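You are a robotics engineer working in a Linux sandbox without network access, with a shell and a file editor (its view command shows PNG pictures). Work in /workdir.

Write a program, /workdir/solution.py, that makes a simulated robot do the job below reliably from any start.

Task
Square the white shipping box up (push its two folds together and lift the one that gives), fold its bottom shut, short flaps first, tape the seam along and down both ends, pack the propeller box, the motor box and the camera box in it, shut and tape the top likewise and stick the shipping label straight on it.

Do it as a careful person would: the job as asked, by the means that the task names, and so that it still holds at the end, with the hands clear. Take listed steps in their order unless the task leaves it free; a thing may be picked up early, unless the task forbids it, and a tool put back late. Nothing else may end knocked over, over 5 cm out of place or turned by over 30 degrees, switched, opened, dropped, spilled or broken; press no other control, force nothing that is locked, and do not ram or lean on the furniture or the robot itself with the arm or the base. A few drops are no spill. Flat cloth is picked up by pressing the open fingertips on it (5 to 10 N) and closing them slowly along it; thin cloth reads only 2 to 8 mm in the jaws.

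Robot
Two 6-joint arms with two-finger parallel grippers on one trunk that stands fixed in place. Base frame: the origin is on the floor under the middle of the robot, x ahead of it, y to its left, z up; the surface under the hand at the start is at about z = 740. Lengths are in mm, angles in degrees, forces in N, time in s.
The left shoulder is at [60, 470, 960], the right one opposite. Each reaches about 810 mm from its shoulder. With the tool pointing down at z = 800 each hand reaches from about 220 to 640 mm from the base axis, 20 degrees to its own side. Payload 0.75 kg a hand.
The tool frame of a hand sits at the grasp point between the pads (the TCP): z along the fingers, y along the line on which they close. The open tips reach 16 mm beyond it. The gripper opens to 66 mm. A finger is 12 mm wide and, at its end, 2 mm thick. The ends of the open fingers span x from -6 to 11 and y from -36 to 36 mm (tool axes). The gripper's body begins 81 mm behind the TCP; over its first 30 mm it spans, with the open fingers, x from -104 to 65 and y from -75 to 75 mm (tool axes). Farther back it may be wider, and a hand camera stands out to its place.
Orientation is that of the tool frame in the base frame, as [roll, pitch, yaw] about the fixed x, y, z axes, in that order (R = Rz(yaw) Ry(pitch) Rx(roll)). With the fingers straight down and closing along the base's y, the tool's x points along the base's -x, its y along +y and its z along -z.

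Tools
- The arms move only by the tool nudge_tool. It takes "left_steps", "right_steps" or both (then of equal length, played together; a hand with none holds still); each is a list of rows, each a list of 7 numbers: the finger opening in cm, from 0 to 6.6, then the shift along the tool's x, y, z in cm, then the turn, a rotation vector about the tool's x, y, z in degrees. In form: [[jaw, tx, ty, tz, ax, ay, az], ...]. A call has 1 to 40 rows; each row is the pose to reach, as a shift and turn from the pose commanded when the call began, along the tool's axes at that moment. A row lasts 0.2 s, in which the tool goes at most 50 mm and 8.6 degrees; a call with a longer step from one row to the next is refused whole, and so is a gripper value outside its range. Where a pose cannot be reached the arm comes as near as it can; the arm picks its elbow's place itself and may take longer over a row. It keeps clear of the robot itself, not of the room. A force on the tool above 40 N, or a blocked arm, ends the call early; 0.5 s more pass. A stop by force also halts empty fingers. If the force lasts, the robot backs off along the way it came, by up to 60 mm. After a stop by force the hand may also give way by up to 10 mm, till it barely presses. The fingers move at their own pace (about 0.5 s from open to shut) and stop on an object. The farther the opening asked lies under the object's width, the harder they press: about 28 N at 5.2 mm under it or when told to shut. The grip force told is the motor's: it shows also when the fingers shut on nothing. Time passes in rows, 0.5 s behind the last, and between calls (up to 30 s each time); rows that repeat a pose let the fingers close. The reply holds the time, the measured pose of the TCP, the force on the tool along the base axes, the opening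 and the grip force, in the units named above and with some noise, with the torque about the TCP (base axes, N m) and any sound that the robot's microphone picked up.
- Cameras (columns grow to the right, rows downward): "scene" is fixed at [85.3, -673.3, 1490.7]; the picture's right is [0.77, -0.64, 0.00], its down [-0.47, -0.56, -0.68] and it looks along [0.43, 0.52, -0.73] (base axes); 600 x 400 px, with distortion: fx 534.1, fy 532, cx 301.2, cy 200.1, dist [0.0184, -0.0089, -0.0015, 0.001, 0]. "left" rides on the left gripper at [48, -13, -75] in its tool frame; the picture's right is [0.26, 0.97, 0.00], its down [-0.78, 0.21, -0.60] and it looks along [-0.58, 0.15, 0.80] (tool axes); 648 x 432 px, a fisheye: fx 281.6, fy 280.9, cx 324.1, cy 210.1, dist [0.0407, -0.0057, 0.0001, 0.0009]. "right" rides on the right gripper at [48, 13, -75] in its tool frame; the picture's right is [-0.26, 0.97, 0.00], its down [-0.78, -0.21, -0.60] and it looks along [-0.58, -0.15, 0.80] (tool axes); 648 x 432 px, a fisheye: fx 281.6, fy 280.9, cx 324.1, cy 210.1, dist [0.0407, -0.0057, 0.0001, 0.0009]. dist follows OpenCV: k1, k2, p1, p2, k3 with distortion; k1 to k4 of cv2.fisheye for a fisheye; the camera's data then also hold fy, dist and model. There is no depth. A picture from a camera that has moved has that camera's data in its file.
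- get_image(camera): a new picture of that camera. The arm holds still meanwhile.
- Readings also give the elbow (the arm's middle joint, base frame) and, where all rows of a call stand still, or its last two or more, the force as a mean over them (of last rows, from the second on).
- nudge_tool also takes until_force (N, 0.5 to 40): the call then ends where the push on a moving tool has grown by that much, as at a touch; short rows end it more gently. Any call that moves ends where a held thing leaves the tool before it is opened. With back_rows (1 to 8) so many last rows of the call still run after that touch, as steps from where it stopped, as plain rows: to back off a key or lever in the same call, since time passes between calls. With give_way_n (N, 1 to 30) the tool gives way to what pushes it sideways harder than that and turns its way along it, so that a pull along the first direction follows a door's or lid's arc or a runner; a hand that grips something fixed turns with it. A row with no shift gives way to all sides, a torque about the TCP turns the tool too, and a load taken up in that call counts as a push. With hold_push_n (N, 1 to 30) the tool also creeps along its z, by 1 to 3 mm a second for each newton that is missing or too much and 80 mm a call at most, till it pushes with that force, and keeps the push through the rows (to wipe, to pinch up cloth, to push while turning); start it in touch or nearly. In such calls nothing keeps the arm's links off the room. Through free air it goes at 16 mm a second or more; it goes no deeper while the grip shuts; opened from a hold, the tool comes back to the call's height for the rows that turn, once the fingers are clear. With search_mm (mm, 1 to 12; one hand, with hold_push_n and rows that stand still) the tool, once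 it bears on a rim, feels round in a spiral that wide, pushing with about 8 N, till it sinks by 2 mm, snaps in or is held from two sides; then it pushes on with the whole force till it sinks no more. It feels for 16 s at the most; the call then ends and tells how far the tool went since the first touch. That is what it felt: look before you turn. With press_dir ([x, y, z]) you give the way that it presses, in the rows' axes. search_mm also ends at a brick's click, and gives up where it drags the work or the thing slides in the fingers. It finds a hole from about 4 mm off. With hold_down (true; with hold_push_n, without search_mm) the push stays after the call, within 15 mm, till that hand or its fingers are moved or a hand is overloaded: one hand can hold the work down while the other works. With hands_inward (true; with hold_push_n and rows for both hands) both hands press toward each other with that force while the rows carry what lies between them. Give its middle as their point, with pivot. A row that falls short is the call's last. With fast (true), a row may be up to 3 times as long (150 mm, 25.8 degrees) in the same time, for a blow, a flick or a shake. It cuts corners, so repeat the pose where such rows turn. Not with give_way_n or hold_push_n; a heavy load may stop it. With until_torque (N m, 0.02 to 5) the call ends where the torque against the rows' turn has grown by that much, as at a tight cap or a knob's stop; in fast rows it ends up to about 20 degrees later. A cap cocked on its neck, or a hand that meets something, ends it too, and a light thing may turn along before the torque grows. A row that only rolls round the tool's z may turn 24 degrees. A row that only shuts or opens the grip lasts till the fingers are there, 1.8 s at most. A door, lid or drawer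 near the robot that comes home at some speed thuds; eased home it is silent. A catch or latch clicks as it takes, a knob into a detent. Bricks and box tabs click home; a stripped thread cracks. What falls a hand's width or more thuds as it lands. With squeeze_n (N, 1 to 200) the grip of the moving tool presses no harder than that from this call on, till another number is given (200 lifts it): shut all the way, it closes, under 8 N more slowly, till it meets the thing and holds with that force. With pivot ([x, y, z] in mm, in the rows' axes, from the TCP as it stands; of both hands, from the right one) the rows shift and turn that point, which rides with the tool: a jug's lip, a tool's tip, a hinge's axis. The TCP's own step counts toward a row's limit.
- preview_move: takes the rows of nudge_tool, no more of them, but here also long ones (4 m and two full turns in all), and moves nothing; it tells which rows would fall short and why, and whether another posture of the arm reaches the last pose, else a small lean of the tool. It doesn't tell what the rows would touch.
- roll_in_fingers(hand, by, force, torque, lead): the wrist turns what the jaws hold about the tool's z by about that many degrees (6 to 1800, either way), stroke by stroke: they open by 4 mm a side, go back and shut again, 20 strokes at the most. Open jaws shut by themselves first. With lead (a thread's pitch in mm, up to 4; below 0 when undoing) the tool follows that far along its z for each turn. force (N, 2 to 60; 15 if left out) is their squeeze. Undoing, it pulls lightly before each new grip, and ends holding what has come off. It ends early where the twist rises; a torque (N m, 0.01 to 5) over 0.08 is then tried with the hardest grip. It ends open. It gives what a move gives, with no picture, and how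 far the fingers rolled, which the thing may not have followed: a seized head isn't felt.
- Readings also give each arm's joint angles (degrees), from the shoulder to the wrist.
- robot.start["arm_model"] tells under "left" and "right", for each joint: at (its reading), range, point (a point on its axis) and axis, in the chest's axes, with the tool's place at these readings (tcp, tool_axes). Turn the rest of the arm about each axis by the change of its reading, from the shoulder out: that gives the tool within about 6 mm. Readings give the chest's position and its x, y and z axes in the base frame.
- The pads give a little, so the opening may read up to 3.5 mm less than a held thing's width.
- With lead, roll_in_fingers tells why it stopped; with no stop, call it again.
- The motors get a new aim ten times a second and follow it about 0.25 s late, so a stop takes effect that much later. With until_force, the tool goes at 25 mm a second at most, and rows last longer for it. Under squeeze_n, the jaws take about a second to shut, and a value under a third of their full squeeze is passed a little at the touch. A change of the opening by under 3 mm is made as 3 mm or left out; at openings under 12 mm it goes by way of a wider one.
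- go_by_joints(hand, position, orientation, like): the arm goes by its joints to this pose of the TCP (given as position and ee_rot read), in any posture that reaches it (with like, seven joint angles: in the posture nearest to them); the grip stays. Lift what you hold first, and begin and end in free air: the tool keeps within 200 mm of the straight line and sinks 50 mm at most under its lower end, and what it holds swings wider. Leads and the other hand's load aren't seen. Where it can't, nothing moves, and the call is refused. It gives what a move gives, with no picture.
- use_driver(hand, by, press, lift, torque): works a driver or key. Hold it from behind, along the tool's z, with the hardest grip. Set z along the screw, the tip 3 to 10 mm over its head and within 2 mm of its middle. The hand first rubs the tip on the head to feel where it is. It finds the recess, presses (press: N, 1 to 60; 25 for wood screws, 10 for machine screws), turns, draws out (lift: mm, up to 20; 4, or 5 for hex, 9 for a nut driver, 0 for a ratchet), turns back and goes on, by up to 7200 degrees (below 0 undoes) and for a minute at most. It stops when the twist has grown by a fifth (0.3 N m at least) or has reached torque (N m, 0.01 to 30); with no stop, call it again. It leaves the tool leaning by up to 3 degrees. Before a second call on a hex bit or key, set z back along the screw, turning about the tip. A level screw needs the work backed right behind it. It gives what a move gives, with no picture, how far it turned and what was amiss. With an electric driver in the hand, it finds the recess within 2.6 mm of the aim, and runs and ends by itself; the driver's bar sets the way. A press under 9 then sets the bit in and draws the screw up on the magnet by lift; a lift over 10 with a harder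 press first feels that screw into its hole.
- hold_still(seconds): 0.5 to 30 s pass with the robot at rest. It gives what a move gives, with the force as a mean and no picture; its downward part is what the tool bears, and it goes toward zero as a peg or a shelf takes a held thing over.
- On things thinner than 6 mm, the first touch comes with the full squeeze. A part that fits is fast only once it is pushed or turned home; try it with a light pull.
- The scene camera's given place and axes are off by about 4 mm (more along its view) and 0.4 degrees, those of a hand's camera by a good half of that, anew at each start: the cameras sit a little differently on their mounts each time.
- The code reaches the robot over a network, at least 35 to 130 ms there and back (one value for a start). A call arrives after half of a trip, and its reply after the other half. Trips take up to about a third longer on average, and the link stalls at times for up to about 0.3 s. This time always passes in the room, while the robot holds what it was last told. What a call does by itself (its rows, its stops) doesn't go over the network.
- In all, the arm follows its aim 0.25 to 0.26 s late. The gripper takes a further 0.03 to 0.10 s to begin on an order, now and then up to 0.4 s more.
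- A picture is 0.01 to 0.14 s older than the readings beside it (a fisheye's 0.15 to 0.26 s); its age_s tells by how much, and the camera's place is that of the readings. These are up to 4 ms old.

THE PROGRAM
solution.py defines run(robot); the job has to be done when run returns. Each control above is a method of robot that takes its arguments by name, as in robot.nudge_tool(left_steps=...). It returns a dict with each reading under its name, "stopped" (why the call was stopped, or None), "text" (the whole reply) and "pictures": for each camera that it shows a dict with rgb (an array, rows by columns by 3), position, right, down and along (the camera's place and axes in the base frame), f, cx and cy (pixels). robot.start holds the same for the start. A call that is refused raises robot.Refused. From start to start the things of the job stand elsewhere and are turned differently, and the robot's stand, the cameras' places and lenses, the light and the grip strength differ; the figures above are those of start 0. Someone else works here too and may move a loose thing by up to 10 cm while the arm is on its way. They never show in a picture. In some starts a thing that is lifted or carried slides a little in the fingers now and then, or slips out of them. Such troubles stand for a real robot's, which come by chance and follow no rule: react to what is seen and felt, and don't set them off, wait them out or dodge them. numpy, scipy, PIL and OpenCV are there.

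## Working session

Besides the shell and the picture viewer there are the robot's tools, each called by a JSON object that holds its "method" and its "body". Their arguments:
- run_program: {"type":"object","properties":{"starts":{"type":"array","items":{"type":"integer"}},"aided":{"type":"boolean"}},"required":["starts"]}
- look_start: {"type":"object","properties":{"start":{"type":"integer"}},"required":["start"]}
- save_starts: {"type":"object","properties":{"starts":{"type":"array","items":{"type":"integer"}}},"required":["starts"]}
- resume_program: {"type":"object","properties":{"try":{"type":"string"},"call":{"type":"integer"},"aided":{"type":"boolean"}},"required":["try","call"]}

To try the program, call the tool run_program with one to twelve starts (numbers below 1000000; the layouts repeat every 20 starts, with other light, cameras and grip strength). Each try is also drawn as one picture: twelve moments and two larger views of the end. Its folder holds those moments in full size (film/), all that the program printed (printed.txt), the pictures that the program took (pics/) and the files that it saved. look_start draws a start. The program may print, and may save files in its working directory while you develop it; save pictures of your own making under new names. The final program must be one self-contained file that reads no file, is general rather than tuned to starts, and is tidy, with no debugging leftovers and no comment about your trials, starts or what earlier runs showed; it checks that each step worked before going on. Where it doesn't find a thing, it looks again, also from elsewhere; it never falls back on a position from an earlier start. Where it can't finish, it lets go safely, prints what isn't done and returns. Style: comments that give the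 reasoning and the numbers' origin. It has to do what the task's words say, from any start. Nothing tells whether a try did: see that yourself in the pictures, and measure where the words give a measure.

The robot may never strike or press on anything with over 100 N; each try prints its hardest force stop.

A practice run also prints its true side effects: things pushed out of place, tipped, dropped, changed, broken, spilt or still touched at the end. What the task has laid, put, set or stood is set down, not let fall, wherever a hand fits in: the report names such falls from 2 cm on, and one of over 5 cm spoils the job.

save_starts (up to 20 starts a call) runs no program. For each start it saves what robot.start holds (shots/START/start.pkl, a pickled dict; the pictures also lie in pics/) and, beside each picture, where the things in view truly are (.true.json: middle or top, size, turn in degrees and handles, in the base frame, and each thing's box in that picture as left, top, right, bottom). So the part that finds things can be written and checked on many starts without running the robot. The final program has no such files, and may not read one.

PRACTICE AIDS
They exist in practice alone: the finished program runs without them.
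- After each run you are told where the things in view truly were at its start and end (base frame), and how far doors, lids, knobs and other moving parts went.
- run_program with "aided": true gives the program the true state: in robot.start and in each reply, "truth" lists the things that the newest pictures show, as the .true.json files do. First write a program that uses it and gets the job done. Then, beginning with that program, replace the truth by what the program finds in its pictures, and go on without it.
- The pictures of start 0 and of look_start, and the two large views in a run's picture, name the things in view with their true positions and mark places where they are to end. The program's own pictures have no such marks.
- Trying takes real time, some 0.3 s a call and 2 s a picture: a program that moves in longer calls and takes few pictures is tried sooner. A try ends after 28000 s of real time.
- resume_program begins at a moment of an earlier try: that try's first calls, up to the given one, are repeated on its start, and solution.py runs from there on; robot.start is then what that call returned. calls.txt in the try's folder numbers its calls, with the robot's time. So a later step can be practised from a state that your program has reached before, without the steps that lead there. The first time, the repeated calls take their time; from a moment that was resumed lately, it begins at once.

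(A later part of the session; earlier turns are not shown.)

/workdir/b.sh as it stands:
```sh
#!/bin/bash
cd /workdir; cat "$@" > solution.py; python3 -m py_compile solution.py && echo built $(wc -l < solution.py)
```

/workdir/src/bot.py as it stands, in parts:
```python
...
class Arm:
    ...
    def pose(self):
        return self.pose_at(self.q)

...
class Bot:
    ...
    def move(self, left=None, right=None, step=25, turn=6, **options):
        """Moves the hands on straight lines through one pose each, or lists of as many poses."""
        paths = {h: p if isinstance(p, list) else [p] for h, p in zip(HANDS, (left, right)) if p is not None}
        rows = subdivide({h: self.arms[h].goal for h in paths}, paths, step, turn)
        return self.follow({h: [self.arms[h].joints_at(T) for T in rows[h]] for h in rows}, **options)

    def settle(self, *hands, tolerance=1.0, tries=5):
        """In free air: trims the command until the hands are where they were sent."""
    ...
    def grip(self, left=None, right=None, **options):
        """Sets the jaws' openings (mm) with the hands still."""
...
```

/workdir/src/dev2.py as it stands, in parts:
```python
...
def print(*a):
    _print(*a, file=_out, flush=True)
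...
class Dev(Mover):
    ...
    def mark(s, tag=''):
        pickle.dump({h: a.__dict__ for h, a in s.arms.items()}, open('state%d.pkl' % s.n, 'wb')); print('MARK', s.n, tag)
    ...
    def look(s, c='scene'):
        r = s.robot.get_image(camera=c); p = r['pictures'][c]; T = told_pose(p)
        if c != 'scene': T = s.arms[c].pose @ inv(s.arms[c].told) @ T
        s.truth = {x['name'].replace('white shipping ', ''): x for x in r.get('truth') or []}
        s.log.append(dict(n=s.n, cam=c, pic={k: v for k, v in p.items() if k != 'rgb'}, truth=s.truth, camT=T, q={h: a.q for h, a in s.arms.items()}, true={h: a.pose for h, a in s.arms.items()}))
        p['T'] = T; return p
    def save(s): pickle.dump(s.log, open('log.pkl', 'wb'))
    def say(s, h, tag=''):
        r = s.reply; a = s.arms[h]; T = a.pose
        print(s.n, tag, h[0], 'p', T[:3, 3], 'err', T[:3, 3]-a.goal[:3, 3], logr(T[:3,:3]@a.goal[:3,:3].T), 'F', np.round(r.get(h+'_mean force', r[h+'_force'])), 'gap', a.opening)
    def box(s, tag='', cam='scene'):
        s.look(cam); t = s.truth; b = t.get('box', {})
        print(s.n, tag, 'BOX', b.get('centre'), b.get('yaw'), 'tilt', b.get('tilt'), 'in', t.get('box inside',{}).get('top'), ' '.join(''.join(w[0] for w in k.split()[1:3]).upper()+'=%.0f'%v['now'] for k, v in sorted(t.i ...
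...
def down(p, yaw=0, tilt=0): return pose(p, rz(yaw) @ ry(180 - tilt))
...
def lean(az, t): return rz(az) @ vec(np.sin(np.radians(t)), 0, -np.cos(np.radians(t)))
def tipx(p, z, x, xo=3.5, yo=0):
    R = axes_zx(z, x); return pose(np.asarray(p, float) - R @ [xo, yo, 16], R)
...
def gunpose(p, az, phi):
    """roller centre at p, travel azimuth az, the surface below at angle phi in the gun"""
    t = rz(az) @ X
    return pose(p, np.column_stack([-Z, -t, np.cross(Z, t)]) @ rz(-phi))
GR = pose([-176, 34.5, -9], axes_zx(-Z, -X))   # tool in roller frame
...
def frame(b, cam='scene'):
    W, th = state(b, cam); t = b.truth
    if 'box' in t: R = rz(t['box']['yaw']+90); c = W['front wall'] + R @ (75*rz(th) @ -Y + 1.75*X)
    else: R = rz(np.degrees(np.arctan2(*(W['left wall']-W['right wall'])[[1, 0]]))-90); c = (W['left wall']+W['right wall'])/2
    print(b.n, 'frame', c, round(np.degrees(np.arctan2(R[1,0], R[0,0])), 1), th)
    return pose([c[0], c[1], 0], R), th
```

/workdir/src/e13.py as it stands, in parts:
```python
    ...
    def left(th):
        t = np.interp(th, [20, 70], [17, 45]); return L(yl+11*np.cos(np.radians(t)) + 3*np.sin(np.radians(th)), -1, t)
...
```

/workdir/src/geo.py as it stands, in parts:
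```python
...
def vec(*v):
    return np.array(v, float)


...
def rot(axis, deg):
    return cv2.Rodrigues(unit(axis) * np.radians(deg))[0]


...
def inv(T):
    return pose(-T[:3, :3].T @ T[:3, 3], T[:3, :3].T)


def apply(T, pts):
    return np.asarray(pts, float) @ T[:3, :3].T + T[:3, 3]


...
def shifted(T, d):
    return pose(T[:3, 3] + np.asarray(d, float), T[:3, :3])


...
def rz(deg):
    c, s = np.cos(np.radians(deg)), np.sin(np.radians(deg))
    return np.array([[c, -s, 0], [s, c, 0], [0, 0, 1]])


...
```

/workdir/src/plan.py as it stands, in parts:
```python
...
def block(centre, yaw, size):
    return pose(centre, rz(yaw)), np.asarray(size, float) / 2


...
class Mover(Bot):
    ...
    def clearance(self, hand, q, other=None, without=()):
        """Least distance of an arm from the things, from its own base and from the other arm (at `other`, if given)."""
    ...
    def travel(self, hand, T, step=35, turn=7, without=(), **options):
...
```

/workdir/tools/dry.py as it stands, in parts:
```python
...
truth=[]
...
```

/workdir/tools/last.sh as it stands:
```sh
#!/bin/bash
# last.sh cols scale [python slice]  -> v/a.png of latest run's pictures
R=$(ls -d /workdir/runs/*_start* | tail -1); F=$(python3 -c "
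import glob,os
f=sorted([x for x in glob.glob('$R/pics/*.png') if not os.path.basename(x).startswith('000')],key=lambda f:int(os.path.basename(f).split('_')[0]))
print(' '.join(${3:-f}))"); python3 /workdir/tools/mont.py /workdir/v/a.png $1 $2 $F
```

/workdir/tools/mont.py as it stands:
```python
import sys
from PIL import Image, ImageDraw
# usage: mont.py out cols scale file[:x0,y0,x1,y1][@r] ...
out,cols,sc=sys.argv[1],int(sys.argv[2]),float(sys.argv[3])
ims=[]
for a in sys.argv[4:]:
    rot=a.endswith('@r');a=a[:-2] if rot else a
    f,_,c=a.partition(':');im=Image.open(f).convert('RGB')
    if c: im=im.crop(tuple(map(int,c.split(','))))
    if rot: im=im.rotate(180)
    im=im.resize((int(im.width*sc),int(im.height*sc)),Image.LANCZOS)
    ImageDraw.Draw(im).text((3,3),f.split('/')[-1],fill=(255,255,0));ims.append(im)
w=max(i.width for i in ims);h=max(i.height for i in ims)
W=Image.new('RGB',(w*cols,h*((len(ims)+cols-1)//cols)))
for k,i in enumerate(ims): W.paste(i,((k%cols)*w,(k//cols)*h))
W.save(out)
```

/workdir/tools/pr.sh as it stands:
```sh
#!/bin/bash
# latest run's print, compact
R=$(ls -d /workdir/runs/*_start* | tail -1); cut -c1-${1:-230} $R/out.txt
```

View /workdir/runs/032_start10/film.png

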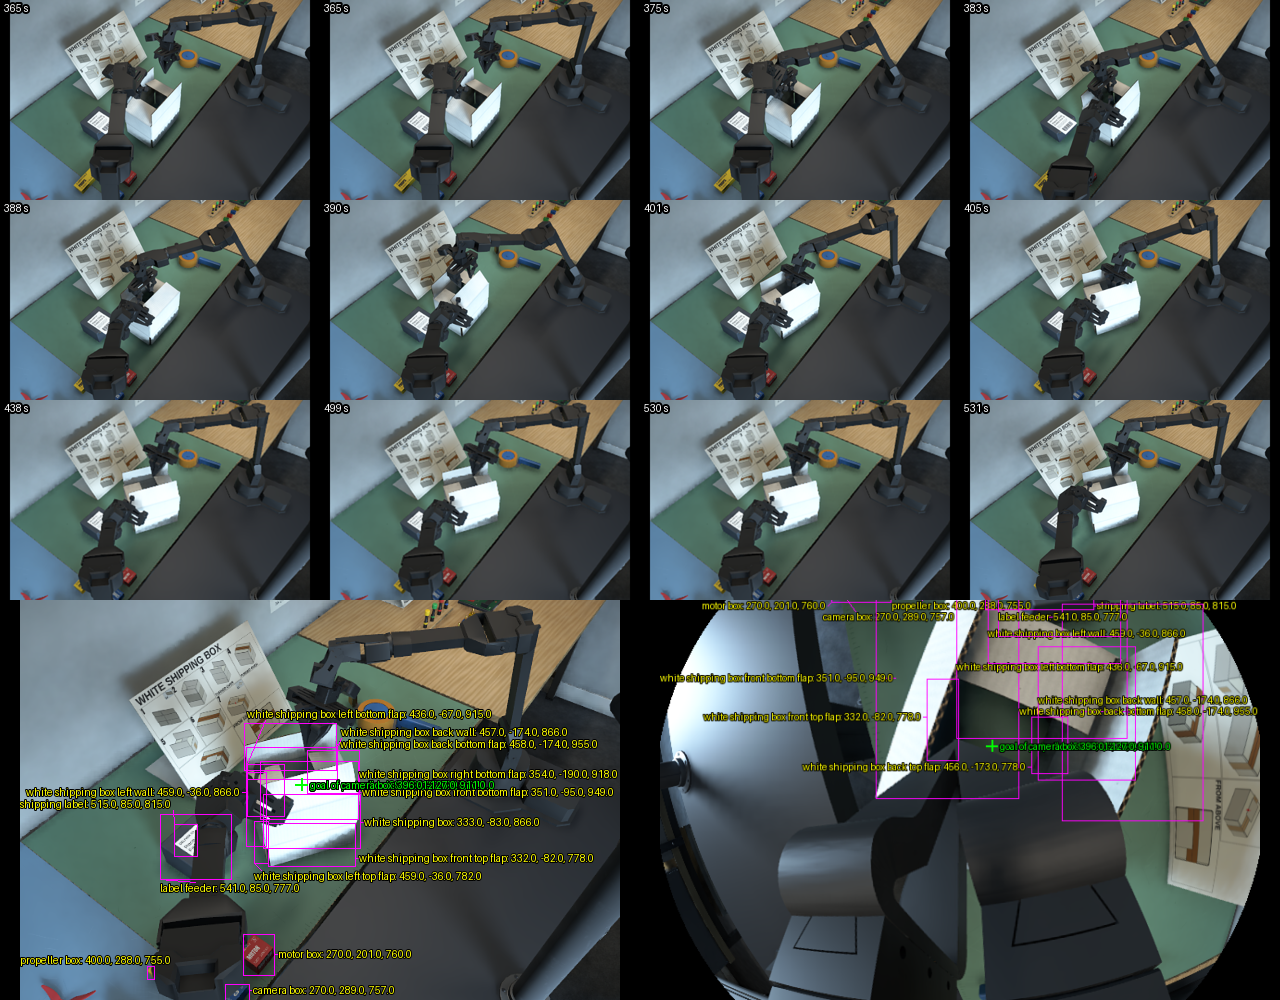

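```bash
cd /workdir; tools/last.sh 3 0.8 "f[1:7]"
```

```text
(no output)
```

View /workdir/v/a.png

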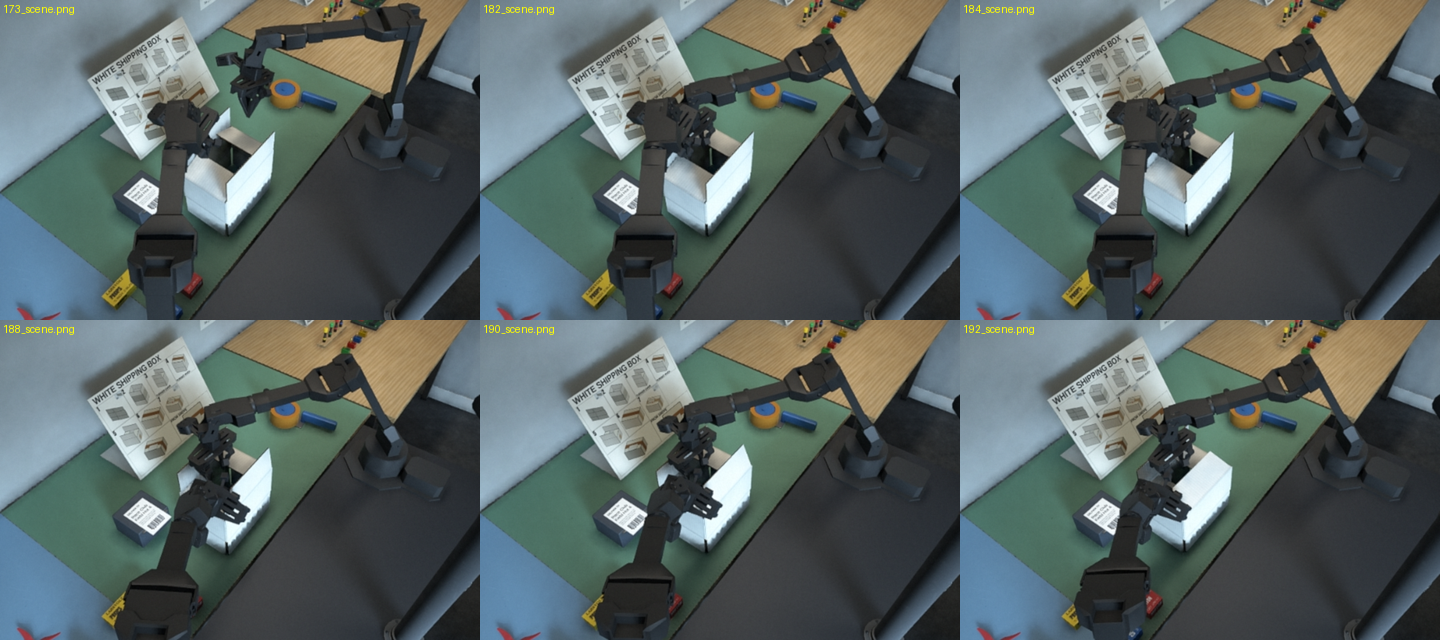

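```bash
cd /workdir
cat src/e17.py; cat runs/030_start10/out.txt | cut -c1-200 | tail -12
cat > src/e20.py <<'E'
def run(robot):
    b = Dev(robot, state=('030_start10', 121))
    F, th = frame(b); F = F @ pose([0, 1, 0]); b.things['box'] = [block([353, -87, 865], 0, [160, 230, 252])]
    def P(s, h, z, jaw=66):   # inner pad h inside the end wall, tip z above the hinge
        return F @ tipx([20, s*(110-h+jaw/2), 912+z], lean(0, 12), -X)
    def both(f, *a): return dict(left=f(1, *a), right=f(-1, *a))
    def arc(s, A, r=52): return [P(s, r*np.sin(np.radians(a))-np.interp(a, [0, 60, 90], [20, 8, 0]), r*np.cos(np.radians(a))+3.5*np.sin(np.radians(a))) for a in A]
    b.left.jaw = b.right.jaw = 66
    b.move(**both(P, b.left.goal[1,3]*0+33, 100)); b.move(**both(P, -30, 100)); b.move(**both(P, -30, 55))
    b.move(**both(arc, np.arange(0, 91, 7.5))); b.box('90')
    for gap_ in (66, 30, 17):
        b.move(**both(P, 48, 3)); b.move(**both(P, 48, -38), step=8); b.box('in')
        for g in np.arange(60, gap_-1, -6).tolist()+[gap_]:
            if gap_ == 66: break
            b.left.jaw = b.right.jaw = g; b.move(**both(P, min(48, g-3.5), -38, g), wait=0)
        b.box('pinch %d' % gap_); b.say('left'); b.say('right')
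        b.left.jaw = b.right.jaw = 66; b.move(**both(P, 48, -38)); b.move(**both(P, 48, 60), step=12); b.box('rest')
    b.move(**both(P, 20, 120)); b.mark('short')
    F, th = frame(b); F = F @ pose([0, 1, 0])
    def S(side, a, r=50, out=0):   # side +1: left hand on the front flap
        a_ = np.radians(a); off = np.interp(a, [0, 60, 90], [12, 7, 3]) + out
        p = vec(-side*(75 - r*np.sin(a_) + off*np.cos(a_)), side*8, 916.5 + r*np.cos(a_) + off*np.sin(a_))
        return F @ tipx(p, lean(-90*side, 40), -side*Y)
    b.left.jaw = b.right.jaw = 0
    b.travel('left', S(1, 0, 60, out=22)); b.travel('right', S(-1, 0, 60, out=22)); a0 = 0
    for top in (20, 50, 90):
        A = np.arange(a0, top+1, 5); b.move(left=[S(1, a) for a in A], right=[S(-1, a) for a in A]); b.box(top); a0 = top
        print('clear', b.clearance('left', b.left.q, None, ['box'])); b.say('left'); b.say('right')
    A = np.arange(90, 19, -10); b.move(left=[S(1, a) for a in A], right=[S(-1, a) for a in A]); b.box('rest'); b.mark('long'); b.save()
E
./b.sh src/geo.py src/bot.py src/plan.py src/dev2.py src/e20.py; python3 tools/dry.py runs/030_start10 | tail -30
```

```text
def run(robot):
    b = Dev(robot, state=('029_start10', 109))
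    F, th = frame(b)
    def P(side, th, z=962):
        d = rz(th) @ -Y; n = side * rz(90) @ d
        return F @ pose(side*110*Y + 1.75*n + z*Z, axes_zx(-Z, -d))
    def sweep(a, c, z=974):
        T = np.linspace(a, c, int(abs(c-a)/5)+2)[1:]; b.move(left=[P(1, t, z) for t in T], right=[P(-1, t, z) for t in T])
    b.move(left=P(1, th), right=P(-1, th), step=12); b.grip(0, 0); b.move(left=P(1, th, 974), right=P(-1, th, 974), step=6)
    F = pose([350, -85, 0])
    sweep(th, 135); b.box('top'); sweep(135, 90); b.move(left=P(1, 90), right=P(-1, 90), step=4); b.grip(50, 50); b.box('free')
    b.move(left=P(1, 90, 1030), right=P(-1, 90, 1030)); F, th = frame(b); b.mark('square'); b.grip(0, 0)
    def S(side, a, r=45, off=5.5):
        a_ = np.radians(a); t = np.interp(a, [0, 90, 140], [32, 15, 12])
        p = vec(0, side*(110 - r*np.sin(a_) + off*np.cos(a_)), 912 + r*np.cos(a_) + off*np.sin(a_))
        return F @ tipx(p, lean(-90*side, t), -X)
    b.move(left=[shifted(S(1, 0), [0, 10, 50]), shifted(S(1, 0), [0, 10, 0])], right=[shifted(S(-1, 0), [0, -10, 50]), shifted(S(-1, 0), [0, -10, 0])])
    a0 = 0
    for top in (90, 125, 140):
        A = np.arange(a0, top+1, 5); b.move(left=[S(1, a) for a in A], right=[S(-1, a) for a in A]); b.box(top)
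        print('clear', b.clearance('left', b.left.q, None, ['box']))
        a0 = top-60; A = np.arange(top, a0-1, -10); b.move(left=[S(1, a) for a in A], right=[S(-1, a) for a in A]); b.box('rest')
    b.move(left=shifted(b.left.goal, [0, 20, 90]), right=shifted(b.right.goal, [0, -20, 90])); F, th = frame(b); b.mark('short'); b.save()
MARK 121 square
125 90 BOX [277.0, -85.0, 866.0] -89.0 tilt 90 in [354.0, -85.0, 911.0] BB=0 BT=1 BW=92 FB=0 LB=80 LT=0 LW=88 RB=83 RT=-0 RW=88
clear 22.482192678180226
127 rest BOX [276.0, -85.0, 866.0] -89.0 tilt 90 in [352.0, -84.0, 911.0] BB=0 BT=1 BW=92 FB=0 LB=40 LT=0 LW=88 RB=42 RT=-0 RW=88
129 125 BOX [278.0, -84.0, 866.0] -90.0 tilt 90 in [354.0, -84.0, 911.0] BB=0 BT=1 BW=93 FB=0 LB=111 LT=0 LW=87 RB=116 RT=-0 RW=87
clear 17.2490316405609
131 rest BOX [276.0, -84.0, 866.0] -90.0 tilt 90 in [353.0, -84.0, 911.0] BB=0 BT=0 BW=93 FB=0 LB=62 LT=0 LW=87 RB=63 RT=-0 RW=87
133 140 BOX [277.0, -84.0, 866.0] -90.0 tilt 90 in [354.0, -83.0, 911.0] BB=0 BT=0 BW=93 FB=0 LB=125 LT=0 LW=87 RB=131 RT=-0 RW=87
clear 24.0149689930723
135 rest BOX [276.0, -84.0, 866.0] -90.0 tilt 90 in [353.0, -84.0, 911.0] BB=0 BT=-0 BW=93 FB=0 LB=75 LT=0 LW=87 RB=77 RT=-0 RW=87
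137 frame [352.7 -87.4 866. ] 0.0 87.4
MARK 137 short
built 570

left [ -67.   21.   33.  -28.   42. -140.] [-56.  44.  84.  16. 104. -53.]
right [ 30.  -3.  81. -11.  43.  38.] [ 48.  23. 107.  49.  80. 103.]
```

{"method": "resume_program", "body": {"try": "030_start10", "call": 121, "aided": true}}

```text
start 10: the program ran to its end; ended at 421 s after 71 calls; force stops 0; side effects: none; picture: runs/033_start10/film.png
truly, at the start (base frame, mm): white shipping box middle [383.0, -180.0, 742.0], turned -90.0 degrees; propeller box middle [393.0, 55.0, 755.0], turned -88.0 degrees; white shipping box inside top [338.0, -180.0, 818.0], turned -90.0 degrees; motor box middle [300.0, 5.0, 760.0], turned -86.0 degrees; camera box middle [284.0, 125.0, 757.0], turned -41.0 degrees; shipping label middle [515.0, 85.0, 815.0], turned -90.0 degrees; white shipping box back wall middle [383.0, -330.0, 751.0], turned to 178.0 degrees (shut 90.0, open 0.0); white shipping box back bottom flap middle [294.0, -330.0, 751.0], turned to 0.0 degrees (shut 90.0, open 0.0); white shipping box back top flap middle [472.0, -330.0, 751.0], turned to 0.0 degrees (shut 90.0, open 0.0); white shipping box left wall middle [383.0, -145.0, 748.0], turned to 2.0 degrees (shut 90.0, open 0.0); white shipping box front bottom flap middle [294.0, -180.0, 742.0], turned to 0.0 degrees (shut 90.0, open 0.0); white shipping box front top flap middle [472.0, -180.0, 742.0], turned to 0.0 degrees (shut 90.0, open 0.0); white shipping box left bottom flap middle [298.0, -145.0, 748.0], turned to 0.0 degrees (shut 90.0, open 0.0); white shipping box left top flap middle [468.0, -145.0, 748.0], turned to 0.0 degrees (shut 90.0, open 0.0); blue tape gun middle [419.0, -566.0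, 769.0], turned 10.0 degrees; label feeder middle [541.0, 85.0, 777.0], turned -90.0 degrees
truly, at the end (base frame, mm): white shipping box middle [268.0, -69.0, 866.0], turned -102.0 degrees; propeller box middle [400.0, 288.0, 755.0], turned -90.0 degrees; white shipping box inside top [343.0, -85.0, 911.0], turned -102.0 degrees; motor box middle [270.0, 201.0, 760.0], turned -90.0 degrees; camera box middle [270.0, 289.0, 757.0], turned 0.0 degrees; shipping label middle [515.0, 85.0, 815.0], turned -90.0 degrees; white shipping box front bottom flap middle [293.0, -75.0, 946.0], turned to 41.3 degrees (shut 90.0, open 0.0); white shipping box back bottom flap middle [393.0, -101.0, 946.0], turned to 39.9 degrees (shut 90.0, open 0.0); white shipping box left bottom flap middle [356.0, -15.0, 910.0], turned to 94.6 degrees (shut 90.0, open 0.0); white shipping box back wall middle [417.0, -105.0, 866.0], turned to 92.0 degrees (shut 90.0, open 0.0); white shipping box right bottom flap middle [329.0, -160.0, 910.0], turned to 95.4 degrees (shut 90.0, open 0.0); white shipping box left wall middle [365.0, 22.0, 866.0], turned to 88.0 degrees (shut 90.0, open 0.0); white shipping box right wall middle [320.0, -197.0, 866.0], turned to 88.0 degrees (shut 90.0, open 0.0); white shipping box front top flap middle [269.0, -70.0, 778.0], turned to 0.9 degrees (shut 90.0, open 0.0); white shipping box back top flap middle [417.0, -105.0, 778.0], turned to 0.0 degrees (shut 90.0, open 0.0); white shipping box left top flap middle [365.0, 22.0, 782.0], turned to 0.0 degrees (shut 90.0, open 0.0)
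truly, parts that move: white shipping box back wall turns from 90 (shut) to 0 (open) degrees: 178 at the start, 48.1 to 178 on the way, 92 at the end; white shipping box back bottom flap turns from 90 (shut) to 0 (open) degrees: 0 at the start, 0 to 79.6 on the way, 39.9 at the end; white shipping box back top flap turns from 90 (shut) to 0 (open) degrees: 0 at the start, -1 to 1.6 on the way, 0 at the end; white shipping box left wall turns from 90 (shut) to 0 (open) degrees: 2 at the start, 2 to 131.9 on the way, 88 at the end; white shipping box front bottom flap turns from 90 (shut) to 0 (open) degrees: 0 at the start, 0 to 81.5 on the way, 41.3 at the end; white shipping box front top flap turns from 90 (shut) to 0 (open) degrees: 0 at the start, -0.5 to 1.4 on the way, 0.9 at the end; white shipping box left bottom flap turns from 90 (shut) to 0 (open) degrees: 0 at the start, -1.2 to 158.9 on the way, 94.6 at the end; white shipping box left top flap turns from 90 (shut) to 0 (open) degrees: 0 at the start, 0 to 0 on the way, 0 at the end
```

```bash
cd /workdir; tools/pr.sh
```

```text
122 frame [350.7 -87.5 866. ] 1.0 87.8
127 90 BOX [278.0, -82.0, 866.0] -90.0 tilt 90 in [354.0, -82.0, 911.0] BB=0 BT=2 BW=92 FB=0 LB=85 LT=0 LW=88 RB=85 RT=-0 RW=88
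130 in BOX [276.0, -82.0, 866.0] -90.0 tilt 90 in [353.0, -81.0, 911.0] BB=0 BT=1 BW=92 FB=0 LB=126 LT=0 LW=88 RB=129 RT=-0 RW=88
131 pinch 66 BOX [276.0, -82.0, 866.0] -90.0 tilt 90 in [353.0, -81.0, 911.0] BB=0 BT=1 BW=92 FB=0 LB=126 LT=0 LW=88 RB=129 RT=-0 RW=88
131  l p [372.    9.  895.9] err [2.8 0.2 5.5] [-0.4 -0.5  0.4] F [ 3. -4.  7.] gap 65.9
131  r p [ 374.1 -180.8  893.3] err [1.7 0.4 2.9] [ 0.3 -0.6 -0.1] F [2. 2. 8.] gap 65.9
134 rest BOX [273.0, -82.0, 866.0] -90.0 tilt 90 in [349.0, -83.0, 911.0] BB=0 BT=0 BW=93 FB=0 LB=68 LT=0 LW=87 RB=84 RT=-0 RW=87
137 in BOX [273.0, -82.0, 866.0] -90.0 tilt 90 in [350.0, -82.0, 911.0] BB=0 BT=0 BW=93 FB=0 LB=126 LT=0 LW=87 RB=126 RT=-0 RW=87
call 140 STOP stopped in row 1 (left hand): the held thing left the tool; the commanded pose is now the measured one []
call 143 STOP stopped in row 1 (right hand): the held thing left the tool; the commanded pose is now the measured one []
call 146 STOP stopped in row 1 (left hand): the held thing left the tool; the commanded pose is now the measured one []
call 149 STOP stopped in row 1 (left hand): the held thing left the tool; the commanded pose is now the measured one []
153 pinch 30 BOX [274.0, -85.0, 866.0] -90.0 tilt 90 in [351.0, -86.0, 911.0] BB=0 BT=-1 BW=90 FB=0 LB=143 LT=0 LW=90 RB=148 RT=-0 RW=90
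153  l p [370.1  12.2 895.9] err [ 1.  -0.1  5.5] [-0.4 -0.5  0. ] F [-4. 10.  2.] gap 29.5
153  r p [ 373.1 -185.2  890.8] err [ 0.6 -0.5  0.4] [-0.2 -0.1 -0.1] F [ 0. -1.  4.] gap 28.4
156 rest BOX [273.0, -83.0, 866.0] -90.0 tilt 90 in [350.0, -83.0, 911.0] BB=0 BT=-1 BW=92 FB=0 LB=85 LT=0 LW=88 RB=88 RT=-0 RW=88
159 in BOX [273.0, -83.0, 866.0] -90.0 tilt 90 in [350.0, -83.0, 911.0] BB=0 BT=-1 BW=92 FB=0 LB=128 LT=0 LW=88 RB=128 RT=-0 RW=88
call 162 STOP stopped in row 1 (right hand): the held thing left the tool; the commanded pose is now the measured one []
call 167 STOP stopped in row 1 (right hand): the held thing left the tool; the commanded pose is now the measured one []
call 170 STOP stopped in row 1 (left hand): the held thing left the tool; the commanded pose is now the measured one []
call 173 STOP stopped in row 1 (left hand): the held thing left the tool; the commanded pose is now the measured one []
177 pinch 17 BOX [274.0, -86.0, 866.0] -90.0 tilt 90 in [351.0, -86.0, 911.0] BB=0 BT=-1 BW=90 FB=0 LB=159 LT=0 LW=90 RB=160 RT=-0 RW=90
177  l p [368.9  18.5 894.4] err [-0.1 -0.3  4.1] [-0.3 -0.2  0. ] F [0. 2. 7.] gap 16.9
177  r p [ 373.8 -191.   892.6] err [1.1 0.2 2.3] [-0.  -0.4 -0.1] F [-1. -2.  3.] gap 17.6
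180 rest BOX [274.0, -83.0, 866.0] -90.0 tilt 90 in [351.0, -84.0, 911.0] BB=0 BT=-1 BW=92 FB=0 LB=95 LT=0 LW=88 RB=96 RT=-0 RW=88
MARK 181 short
182 frame [350.7 -85.9 866. ] 0.0 87.8
186 20 BOX [268.0, -81.0, 866.0] -100.0 tilt 90 in [344.0, -93.0, 911.0] BB=11 BT=-0 BW=88 FB=16 FT=-0 LB=95 LW=92 RB=95 RT=-0 RW=92
clear 83.7888328071052
186  l p [276.6 -66.2 983.2] err [-6.5 -2.3  6.2] [-0.6  0.1 -0.4] F [-11.  13.   0.] gap 0.0
186  r p [ 423.  -111.3  975.8] err [ 4.7 -5.4 -1.2] [-0.2 -0.5 -0.3] F [16.  5. -1.] gap 0.0
188 50 BOX [267.0, -79.0, 866.0] -102.0 tilt 90 in [342.0, -94.0, 911.0] BB=26 BT=-1 BW=88 FB=38 FT=0 LB=95 LT=0 LW=92 RB=95 RW=92
clear 50.9844752809241
188  l p [296.9 -69.2 973.3] err [-12.   -5.3   8.7] [-1.   0.4 -0.9] F [-12.  10.   3.] gap 0.0
188  r p [ 401.  -110.6  970.8] err [ 8.6 -4.8  6.2] [ 0.4 -1.2 -1. ] F [17.  6.  2.] gap 0.0
190 90 BOX [267.0, -75.0, 866.0] -102.0 tilt 90 in [342.0, -91.0, 911.0] BB=80 BT=-0 BW=89 FB=82 FT=1 LB=95 LT=0 LW=91 RB=95 RW=91
clear 23.364722503333425
190  l p [319.8 -68.1 940.3] err [-5.9 -4.2 10.8] [-1.1 -0.4 -0.4] F [-1. -3.  9.] gap 0.0
190  r p [ 381.3 -106.   938.9] err [ 5.6 -0.1  9.4] [ 1.1 -0.9 -0.6] F [ 6. -0. 11.] gap 0.0
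192 rest BOX [268.0, -69.0, 866.0] -102.0 tilt 90 in [343.0, -85.0, 911.0] BB=40 BT=0 BW=92 FB=41 FT=1 LB=95 LT=0 LW=88 RB=95 RW=88
MARK 192 long
```

```bash
cd /workdir
cat src/gun0.py src/e9.py src/e10.py; ls v | head -50
```

```text
GR = pose([-176, 34.5, -9], axes_zx(-Z, -X))   # tool in roller frame
def gunrep(b, tag, cam='scene'):
    b.look(cam); g = b.truth.get('blue tape gun'); I = inv(b.true('right'))
    if g: print(b.n, tag, 'gun', g['centre'], g['yaw'], g['tilt'], 'in tool', apply(I, g['centre']).round(1), apply(I, g['handles'][0]).round(1), {k: v for k, v in g.items() if k not in ('name','centre','yaw','tilt','handles','size','foot_top_z')})
    for k, v in b.truth.items():
        if 'tape' in k and 'gun' not in k: print(v)
def run(robot):
    b = Dev(robot, {h: [0]*18 for h in HANDS}); rng = np.random.default_rng(1)
    b.joints('left', down([330,300,1000]), [0,0,100,0,80,0]); b.joints('right', down([330,-300,1000]), [0,0,100,0,80,0])
    for k in range(110):
        C = {}
        for h in HANDS:
            q0 = ik(h, b.cmd[h], b.q[h]); sg = 1 if h == 'right' else -1
            while True:
                q = q0 + rng.choice([-1,1], 6) * rng.uniform(2, 6 if k%2 else 18, 6)
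                T = fk(h, q); p = T[:3,3]
                if 250<p[0]<520 and 130 < -sg*p[1] < 600 and 930<p[2]<1150 and 20<q[4]<105 and abs(q[3])<110 and abs(q[5])<100 and 25<q[2]<150 and T[2,2]<-0.1 and -60<q[1]<60: break
            n = 12 if k%3 else 24
            C[h] = [fk(h, q0+(q-q0)*(i+1)/n) for i in range(n)]
        b.go(**C, hold=0, step=49, turn=8.5)
    b.save()
def run(robot):
    b = Dev(robot); b.look(); t = b.truth
    pickplace(b, 'left', t['camera box'], (270, 290), 0); pickplace(b, 'left', t['motor box'], (270, 200), 0); pickplace(b, 'left', t['propeller box'], (400, 290), 90)
    b.mark('parked'); b.grip(0, 0); D = []
    for h, p, dirs in (('left', (360, 130), ((0, 0), (0, 35), (-90, 35), (-45, 40), (180, 10))), ('right', (300, -430), ((0,0), (0, 35), (90, 25), (-90, 25)))):
      for az, tl in dirs:
        T = lambda z: tipx([*p, z], lean(az, tl), -X)
        b.move(**{h: [T(830), T(750)]}); b.say(h, 'air'); b.settle(h); b.say(h, 'settled'); a = b.arms[h]
        for z in (738, 735, 732, 729):
            ok = b.move(**{h: T(z)}, step=3, keep_trim=True, wait=3)
            if not ok: break
            D.append((h, a.q, a.joints_at(a.goal), b.reply[h+'_force'], b.reply[h+'_moment'], a.way))
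        b.say(h, 'press')
        b.move(**{h: T(830)})
    pickle.dump(D, open('D.pkl', 'wb'))
a.png
b.png
scenes0.png
scenes1.png
```

```bash
cd /workdir; cat >> src/dev2.py <<'E'
def rollerframe(g): return pose(g['centre'], rz(g['yaw'])) @ pose([137, -51, 0])
GUN_BALLS = np.array([[*apply(inv(GR), p), r] for p, r in [((-102+28*np.cos(a), 58+28*np.sin(a), 0), 36) for a in np.arange(0, 6.2, 1.05)] + [((0, 0, 12), 18), ((0, 0, -12), 18), ((-25, 15, 0), 32), ((-60, 20, 0), 30), ((-270, 34, 0), 20), ((-240, 34, 0), 20), ((-210, 34, 0), 20), ((-140, 34, 0), 20)]])
def holdgun(b): b.right.load = (0.45, apply(inv(GR), [-105, 45, 0])); b.held['right'] = GUN_BALLS; b.things.pop('gun', None)
def gunrep(b, tag, cam='scene'):
    b.box(tag, cam); g = b.truth.get('blue tape gun'); I = inv(b.right.pose)
    if g: print('   gun', g['centre'], g['yaw'], g.get('tilt'), 'in tool', apply(I, g['centre']), 'nominal', apply(inv(GR), [-137, 51, 0]), 'handle', apply(I, g['handles'][0]))
    for k, v in b.truth.items():
        if 'tape' in k and 'gun' not in k: print(v)
E
cat > src/e21.py <<'E'
def run(robot):
    b = Dev(robot, state=('033_start10', 181)); b.things['box'] = [block([353, -87, 865], 0, [160, 230, 252])]
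    F, th = frame(b); F = F @ pose([0, 1, 0])
    def S(side, a, r=60, out=0):   # side +1: left hand on the front flap
        a_ = np.radians(a); off = np.interp(a, [0, 60, 90], [8, 6, 3.5]) + out
        p = vec(-side*(75 - r*np.sin(a_) + off*np.cos(a_)), side*np.interp(a, [0, 90], [-5, 12]), 916.5 + r*np.cos(a_) + off*np.sin(a_))
        R = rot(Y, -side*np.interp(a, [0, 90], [15, 0]))
        return F @ tipx(p, R @ lean(-90*side, 38), -side*Y)
    def Fo(side, a): return np.interp(a, [0, 30, 90], [0, 7, 8]) * vec(side*np.cos(np.radians(a)), 0, -np.sin(np.radians(a)))
    b.left.jaw = b.right.jaw = 0
    b.travel('left', S(1, 0, 66, out=22)); b.travel('right', S(-1, 0, 66, out=22)); b.move(left=S(1, 0, out=3), right=S(-1, 0, out=3)); a0 = 0
    for top in (20, 45, 70, 90):
        A = np.arange(a0, top+1, 5); b.move(left=[S(1, a) for a in A], right=[S(-1, a) for a in A], push={'left': Fo(1, top), 'right': Fo(-1, top)}); b.box(top); a0 = top
        print('clear', b.clearance('left', b.left.q, None, ['box'])); b.say('left'); b.say('right')
    F, th = frame(b); F = F @ pose([0, 1, 0])
    K = lambda z, x=0, y=85: F @ tipx([x, y, z], lean(-90, 38), -Y, 9)
    b.move(left=K(923, -16), push={'left': -6*Z}); b.box('slid'); b.say('left')
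    b.left.jaw = 32; b.move(left=[K(923, -8), K(923, 0), K(923, 0)], push={'left': -6*Z}); b.move(left=[K(920)]*2, push={'left': -16*Z}); b.box('span'); b.say('left')
    b.move(right=shifted(b.right.goal, [0, -20, 90])); b.box('held'); b.say('left'); b.mark('shut'); b.look('left'); b.look('right')
    b.things['box'] = [block([353, -87, 830], 0, [160, 230, 185])]
    b.right.jaw = 40; b.travel('right', down([380, -560, 920], 180)); b.look('right'); G = rollerframe(b.truth['blue tape gun']); print(b.truth['blue tape gun'])
    P = G @ GR; b.move(right=shifted(P, [0, 0, 50])); b.settle('right'); b.move(right=P, step=10, keep_trim=True); b.settle('right'); b.grip(right=0); b.say('right')
    holdgun(b); b.move(right=shifted(P, [0, 0, 100]), step=12); gunrep(b, 'up', 'right')
    b.travel('right', F @ gunpose([0, -150, 865], 90, -10) @ GR, step=25, turn=5); b.settle('right'); gunrep(b, 'ready'); b.look('right'); b.mark('gun'); b.save()
E
./b.sh src/geo.py src/bot.py src/plan.py src/dev2.py src/e21.py; cat tools/dry.py; python3 tools/dry.py runs/030_start10 | tail -30
```

```text
built 573
# dry run of solution.py on a perfect robot: prints WARNs and joint ranges.  usage: dry.py [run dir with log.pkl for truth]
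import sys,pickle,os,glob,json,numpy as np
os.makedirs('/tmp/dry',exist_ok=True); os.chdir('/tmp/dry')
G={}; exec(open('/workdir/solution.py').read(),G); globals().update({k:G[k] for k in 'fk ik MIRROR HANDS Rotation'.split()})
start=pickle.load(open('/workdir/shots/10/start.pkl','rb'))
truth=[]
for f in glob.glob('/workdir/shots/10/pics/*.true.json'):
    j=json.load(open(f)); truth+= j if isinstance(j,list) else j.get('things',[])
if len(sys.argv)>1:
    t={}
    for e in pickle.load(open('/workdir/'+sys.argv[1]+'/log.pkl','rb')):
        if len(sys.argv)<3 or e['n']<=int(sys.argv[2]): t.update(e['truth'])
    truth+=list(t.values())
class Fake:
    class Refused(Exception): pass
    def __init__(s): s.start=start
    def get_image(s,camera): return dict(pictures=start['pictures'],truth=truth)
    def __getattr__(s,k): return lambda **kw: dict(start,stopped=None,text='')
G['Bot'].read=(lambda old: lambda s,r: old(s,r) if not hasattr(s,'reply') else None)(G['Bot'].read)
G['Bot'].settle=lambda *a,**k: None
old=G['Bot'].follow; R={h:[] for h in HANDS}
def follow(s,rows,**kw):
    r=old(s,rows,**kw)
    for h,q in rows.items(): a=s.arms[h]; a.q=q[-1]; a.told=fk(h,a.q); R[h]+=list(q)
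    return r
G['Bot'].follow=follow
G['print']=G['print']; G['Dev'].say=lambda s,h,tag='': G['print'](s.n,tag,h[0],s.arms[h].q.round()) if os.environ.get('V') else None
G['Dev'].box=lambda s,*a,**k: s.look()
G['run'](Fake())
print(''.join(l for l in open('out.txt') if l.startswith('WARN') or os.environ.get('V'))[:1500])
for h in HANDS:
    if R[h]: print(h,np.min(R[h],0).round(),np.max(R[h],0).round())
WARN 205 right [-16.   1. 117.   1.  61. 168.] [-17.   2. 117.   1.  60. 174.] [ 380. -562.  912.]

left [ -73.   22.   43.  -33.   37. -154.] [-50.  34.  93.  15.  95. -62.]
right [ -21.   -3.   66. -106.   33. -181.] [ 67.  32. 139.  45.  78. 174.]
```

```bash
cd /workdir; sed -i 's/down(\[380, -560, 920\], 180)/down([380, -570, 900], 5)/' src/e21.py; ./b.sh src/geo.py src/bot.py src/plan.py src/dev2.py src/e21.py; V=1 python3 tools/dry.py runs/030_start10 | tail -30
```

```text
built 573
182 frame [352.7 -87.4 866. ] 0.0 87.4
clear 27.006262531856166
187  l [ -66.   25.   78.   -6.   40. -143.]
187  r [ 33.  22.  83.  42.  66. 112.]
clear -6.824950352900425
189  l [ -62.   28.   75.  -13.   43. -136.]
189  r [ 35.  17.  93.  42.  58. 108.]
clear 14.334484521486388
191  l [ -59.   31.   74.  -20.   45. -131.]
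191  r [ 37.  14. 102.  43.  50. 103.]
clear 15.630392081947576
193  l [ -57.   34.   74.  -25.   45. -127.]
193  r [ 38.  13. 107.  45.  43.  97.]
194 frame [352.7 -87.4 866. ] 0.0 87.4
196  l [ -52.   22.   93.  -32.   42. -114.]
199  l [ -50.   24.   91.  -33.   43. -113.]
201  l [ -50.   24.   91.  -33.   43. -113.]
MARK 201 shut
{'name': 'blue tape gun', 'centre': [419.0, -566.0, 769.0], 'size': [307.0, 125.0, 58.0], 'yaw': 10.0, 'tilt': 0, 'foot_top_z': [740.0, 798.0], 'handles': [[330.0, -599.0, 769.0]], 'box': [-8, 33, 63, 160]}
208  r [-21.  24. 122.   1.  33. -32.]
   gun [419.0, -566.0, 769.0] 10.0 0 in tool [-39.   16.5  91. ] nominal [-39.   16.5  -9. ] handle [54.4 -0.5 91. ]
   gun [419.0, -566.0, 769.0] 10.0 0 in tool [-327.8  273.4   57.3] nominal [-39.   16.5  -9. ] handle [-333.5  305.9  -31.7]
MARK 214 gun

left [ -73.   22.   43.  -33.   37. -154.] [-50.  34.  93.  15.  95. -62.]
right [ -21.   -3.   66. -106.   33.  -52.] [ 67.  32. 139.  45.  78. 116.]
```

{"method": "resume_program", "body": {"try": "033_start10", "call": 181, "aided": true}}

```text
start 10: the program ran to its end; ended at 460 s after 43 calls; force stops 0; side effects: parcel back bottom is still touched; parcel front bottom is still touched; parcel gun is still touched; picture: runs/034_start10/film.png
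truly, at the start (base frame, mm): white shipping box middle [383.0, -180.0, 742.0], turned -90.0 degrees; propeller box middle [393.0, 55.0, 755.0], turned -88.0 degrees; white shipping box inside top [338.0, -180.0, 818.0], turned -90.0 degrees; motor box middle [300.0, 5.0, 760.0], turned -86.0 degrees; camera box middle [284.0, 125.0, 757.0], turned -41.0 degrees; shipping label middle [515.0, 85.0, 815.0], turned -90.0 degrees; white shipping box back wall middle [383.0, -330.0, 751.0], turned to 178.0 degrees (shut 90.0, open 0.0); white shipping box back bottom flap middle [294.0, -330.0, 751.0], turned to 0.0 degrees (shut 90.0, open 0.0); white shipping box back top flap middle [472.0, -330.0, 751.0], turned to 0.0 degrees (shut 90.0, open 0.0); white shipping box left wall middle [383.0, -145.0, 748.0], turned to 2.0 degrees (shut 90.0, open 0.0); white shipping box front bottom flap middle [294.0, -180.0, 742.0], turned to 0.0 degrees (shut 90.0, open 0.0); white shipping box front top flap middle [472.0, -180.0, 742.0], turned to 0.0 degrees (shut 90.0, open 0.0); white shipping box left bottom flap middle [298.0, -145.0, 748.0], turned to 0.0 degrees (shut 90.0, open 0.0); white shipping box left top flap middle [468.0, -145.0, 748.0], turned to 0.0 degrees (shut 90.0, open 0.0); blue tape gun middle [419.0, -566.0, 769.0], turned 10.0 degrees; label feeder middle [541.0, 85.0, 777.0], turned -90.0 degrees
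truly, at the end (base frame, mm): white shipping box middle [282.0, -75.0, 866.0], turned -98.0 degrees; propeller box middle [400.0, 288.0, 755.0], turned -90.0 degrees; white shipping box inside top [358.0, -86.0, 911.0], turned -98.0 degrees; motor box middle [270.0, 201.0, 760.0], turned -90.0 degrees; camera box middle [270.0, 289.0, 757.0], turned 0.0 degrees; shipping label middle [515.0, 85.0, 815.0], turned -90.0 degrees; white shipping box left bottom flap middle [367.0, -16.0, 910.0], turned to 94.6 degrees (shut 90.0, open 0.0); white shipping box left wall middle [374.0, 21.0, 866.0], turned to 87.6 degrees (shut 90.0, open 0.0); blue tape gun middle [347.0, -265.0, 1005.0], turned -24.0 degrees; white shipping box front bottom flap middle [320.0, -81.0, 917.0], turned to 90.4 degrees (shut 90.0, open 0.0); white shipping box back bottom flap middle [395.0, -98.0, 917.0], turned to 90.4 degrees (shut 90.0, open 0.0); white shipping box back wall middle [433.0, -103.0, 866.0], turned to 92.4 degrees (shut 90.0, open 0.0); white shipping box left top flap middle [374.0, 21.0, 781.0], turned to 0.0 degrees (shut 90.0, open 0.0); white shipping box right bottom flap middle [348.0, -162.0, 910.0], turned to 95.4 degrees (shut 90.0, open 0.0); white shipping box right wall middle [341.0, -200.0, 866.0], turned to 87.6 degrees (shut 90.0, open 0.0); white shipping box front top flap middle [279.0, -75.0, 778.0], turned to -3.8 degrees (shut 90.0, open 0.0)
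truly, parts that move: white shipping box back wall turns from 90 (shut) to 0 (open) degrees: 178 at the start, 89.9 to 178 on the way, 92.4 at the end; white shipping box back bottom flap turns from 90 (shut) to 0 (open) degrees: 0 at the start, 0 to 90.5 on the way, 90.4 at the end; white shipping box back top flap turns from 90 (shut) to 0 (open) degrees: 0 at the start, -1 to 4.9 on the way, 4.9 at the end; white shipping box left wall turns from 90 (shut) to 0 (open) degrees: 2 at the start, 2 to 90.1 on the way, 87.6 at the end; white shipping box front bottom flap turns from 90 (shut) to 0 (open) degrees: 0 at the start, 0 to 90.4 on the way, 90.4 at the end; white shipping box front top flap turns from 90 (shut) to 0 (open) degrees: 0 at the start, -3.8 to 1.4 on the way, -3.8 at the end; white shipping box left bottom flap turns from 90 (shut) to 0 (open) degrees: 0 at the start, -0.3 to 158.9 on the way, 94.6 at the end; white shipping box left top flap turns from 90 (shut) to 0 (open) degrees: 0 at the start, 0 to 0 on the way, 0 at the end
```

```bash
cd /workdir; tools/pr.sh; tools/last.sh 3 0.8 "f[-9:-5]+f[-2:]"
```

```text
182 frame [350.7 -85.9 866. ] 0.0 87.8
187 20 BOX [275.0, -78.0, 866.0] -97.0 tilt 90 in [351.0, -87.0, 911.0] BB=17 BT=-0 BW=92 FB=16 FT=1 LB=95 LW=88 RB=95 RT=-0 RW=88
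clear 78.251278675252
187  l p [283.7 -74.1 987.6] err [-3.5 -0.6  2. ] [-0.1  0.  -0.5] F [-12.  13.   1.] gap 0.0
187  r p [416.9 -99.3 984.5] err [ 2.7 -3.  -1.2] [-0.1 -0.4 -0.3] F [21.  7.  2.] gap 0.0
189 45 BOX [274.0, -77.0, 866.0] -97.0 tilt 90 in [351.0, -86.0, 911.0] BB=43 BT=-0 BW=93 FB=42 FT=1 LB=95 LT=0 LW=87 RB=95 RW=87
clear 46.108085232124594
189  l p [308.5 -69.6 975.7] err [-3.6 -0.8  1.9] [-0.2  0.1 -0.2] F [-13.  11.   1.] gap 0.0
189  r p [ 391.  -101.9  974.5] err [ 1.7 -0.9  0.6] [-0.  -0.1 -0.3] F [18.  7.  4.] gap 0.0
191 70 BOX [275.0, -77.0, 866.0] -97.0 tilt 90 in [351.0, -86.0, 911.0] BB=71 BT=-0 BW=93 FB=65 FT=1 LB=95 LW=87 RB=95 RT=-0 RW=87
clear 14.363500198107786
191  l p [324.2 -67.3 957.1] err [-5.6 -3.2  4.8] [-0.4 -0.  -0.4] F [-9.  7.  4.] gap 0.0
191  r p [ 372.3 -104.2  952.5] err [0.7 1.6 0.2] [ 0.2  0.1 -0. ] F [14. 10.  4.] gap 0.0
193 90 BOX [275.0, -77.0, 866.0] -97.0 tilt 90 in [351.0, -86.0, 911.0] BB=90 BT=-0 BW=93 FB=89 FT=1 LB=95 LT=0 LW=87 RB=95 RW=87
clear 12.72709799745224
193  l p [331.  -62.6 934. ] err [-4.7 -2.3  3.6] [-0.4  0.1 -0.4] F [-2. -3.  7.] gap 0.0
193  r p [ 366.8 -107.1  931.9] err [1.1 2.4 1.4] [ 0.3  0.3 -0.1] F [ 6.  3. 13.] gap 0.0
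194 frame [350.7 -89.7 866. ] -7.0 87.4
196 slid BOX [274.0, -74.0, 866.0] -98.0 tilt 90 in [350.0, -84.0, 911.0] BB=90 BT=0 BW=93 FB=90 LB=95 LT=0 LW=87 RB=95 RT=-0 RW=87
196  l p [342.   10.3 932. ] err [-5.3 -4.1  2. ] [-0.7  0.2 -0.3] F [  6. -13.   4.] gap 0.0
199 span BOX [277.0, -74.0, 866.0] -98.0 tilt 90 in [353.0, -85.0, 911.0] BB=90 BT=2 BW=93 FB=90 LB=95 LT=0 LW=87 RB=95 RT=-0 RW=87
199  l p [357.9   9.9 932.1] err [-5.4 -2.6  5. ] [-0.3  0.  -0.5] F [-8.  7. 15.] gap 32.0
201 held BOX [279.0, -75.0, 866.0] -98.0 tilt 90 in [355.0, -86.0, 911.0] BB=90 BT=4 BW=93 FB=90 FT=-2 LB=95 LT=0 LW=87 RB=95 RW=87
201  l p [359.9   9.6 932.2] err [-3.4 -2.8  5.1] [-0.6 -0.3 -0.3] F [-7.  5. 13.] gap 32.0
MARK 201 shut
{'name': 'blue tape gun', 'centre': [421.0, -575.0, 769.0], 'size': [307.0, 125.0, 58.0], 'yaw': 7.0, 'tilt': 0, 'foot_top_z': [740.0, 798.0], 'handles': [[331.0, -604.0, 769.0]]}
213  r p [ 384.7 -596.4  759.9] err [ 0.4 -0.3 -0.1] [-0.1 -0.3  0. ] F [ 7. -3. -3.] gap 22.0
215 up BOX [281.0, -75.0, 866.0] -98.0 tilt 90 in [357.0, -86.0, 911.0] BB=90 BW=92 FB=90 FT=-4 LB=95 LT=0 LW=88 RB=95 RW=88
   gun [424.0, -573.0, 858.0] 6.0 15 in tool [-42.4  16.    1.3] nominal [-39.   16.5  -9. ] handle [ 48.    0.3 -21.5]
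223 ready BOX [282.0, -75.0, 866.0] -98.0 tilt 90 in [358.0, -86.0, 911.0] BB=90 BW=92 FB=90 FT=-4 LB=95 LT=0 LW=88 RB=95 RW=88
   gun [347.0, -266.0, 1005.0] -24.0 112 in tool [-43.3  15.9   9.1] nominal [-39.   16.5  -9. ] handle [ 43.6   2.1 -27.4]
MARK 224 gun
```

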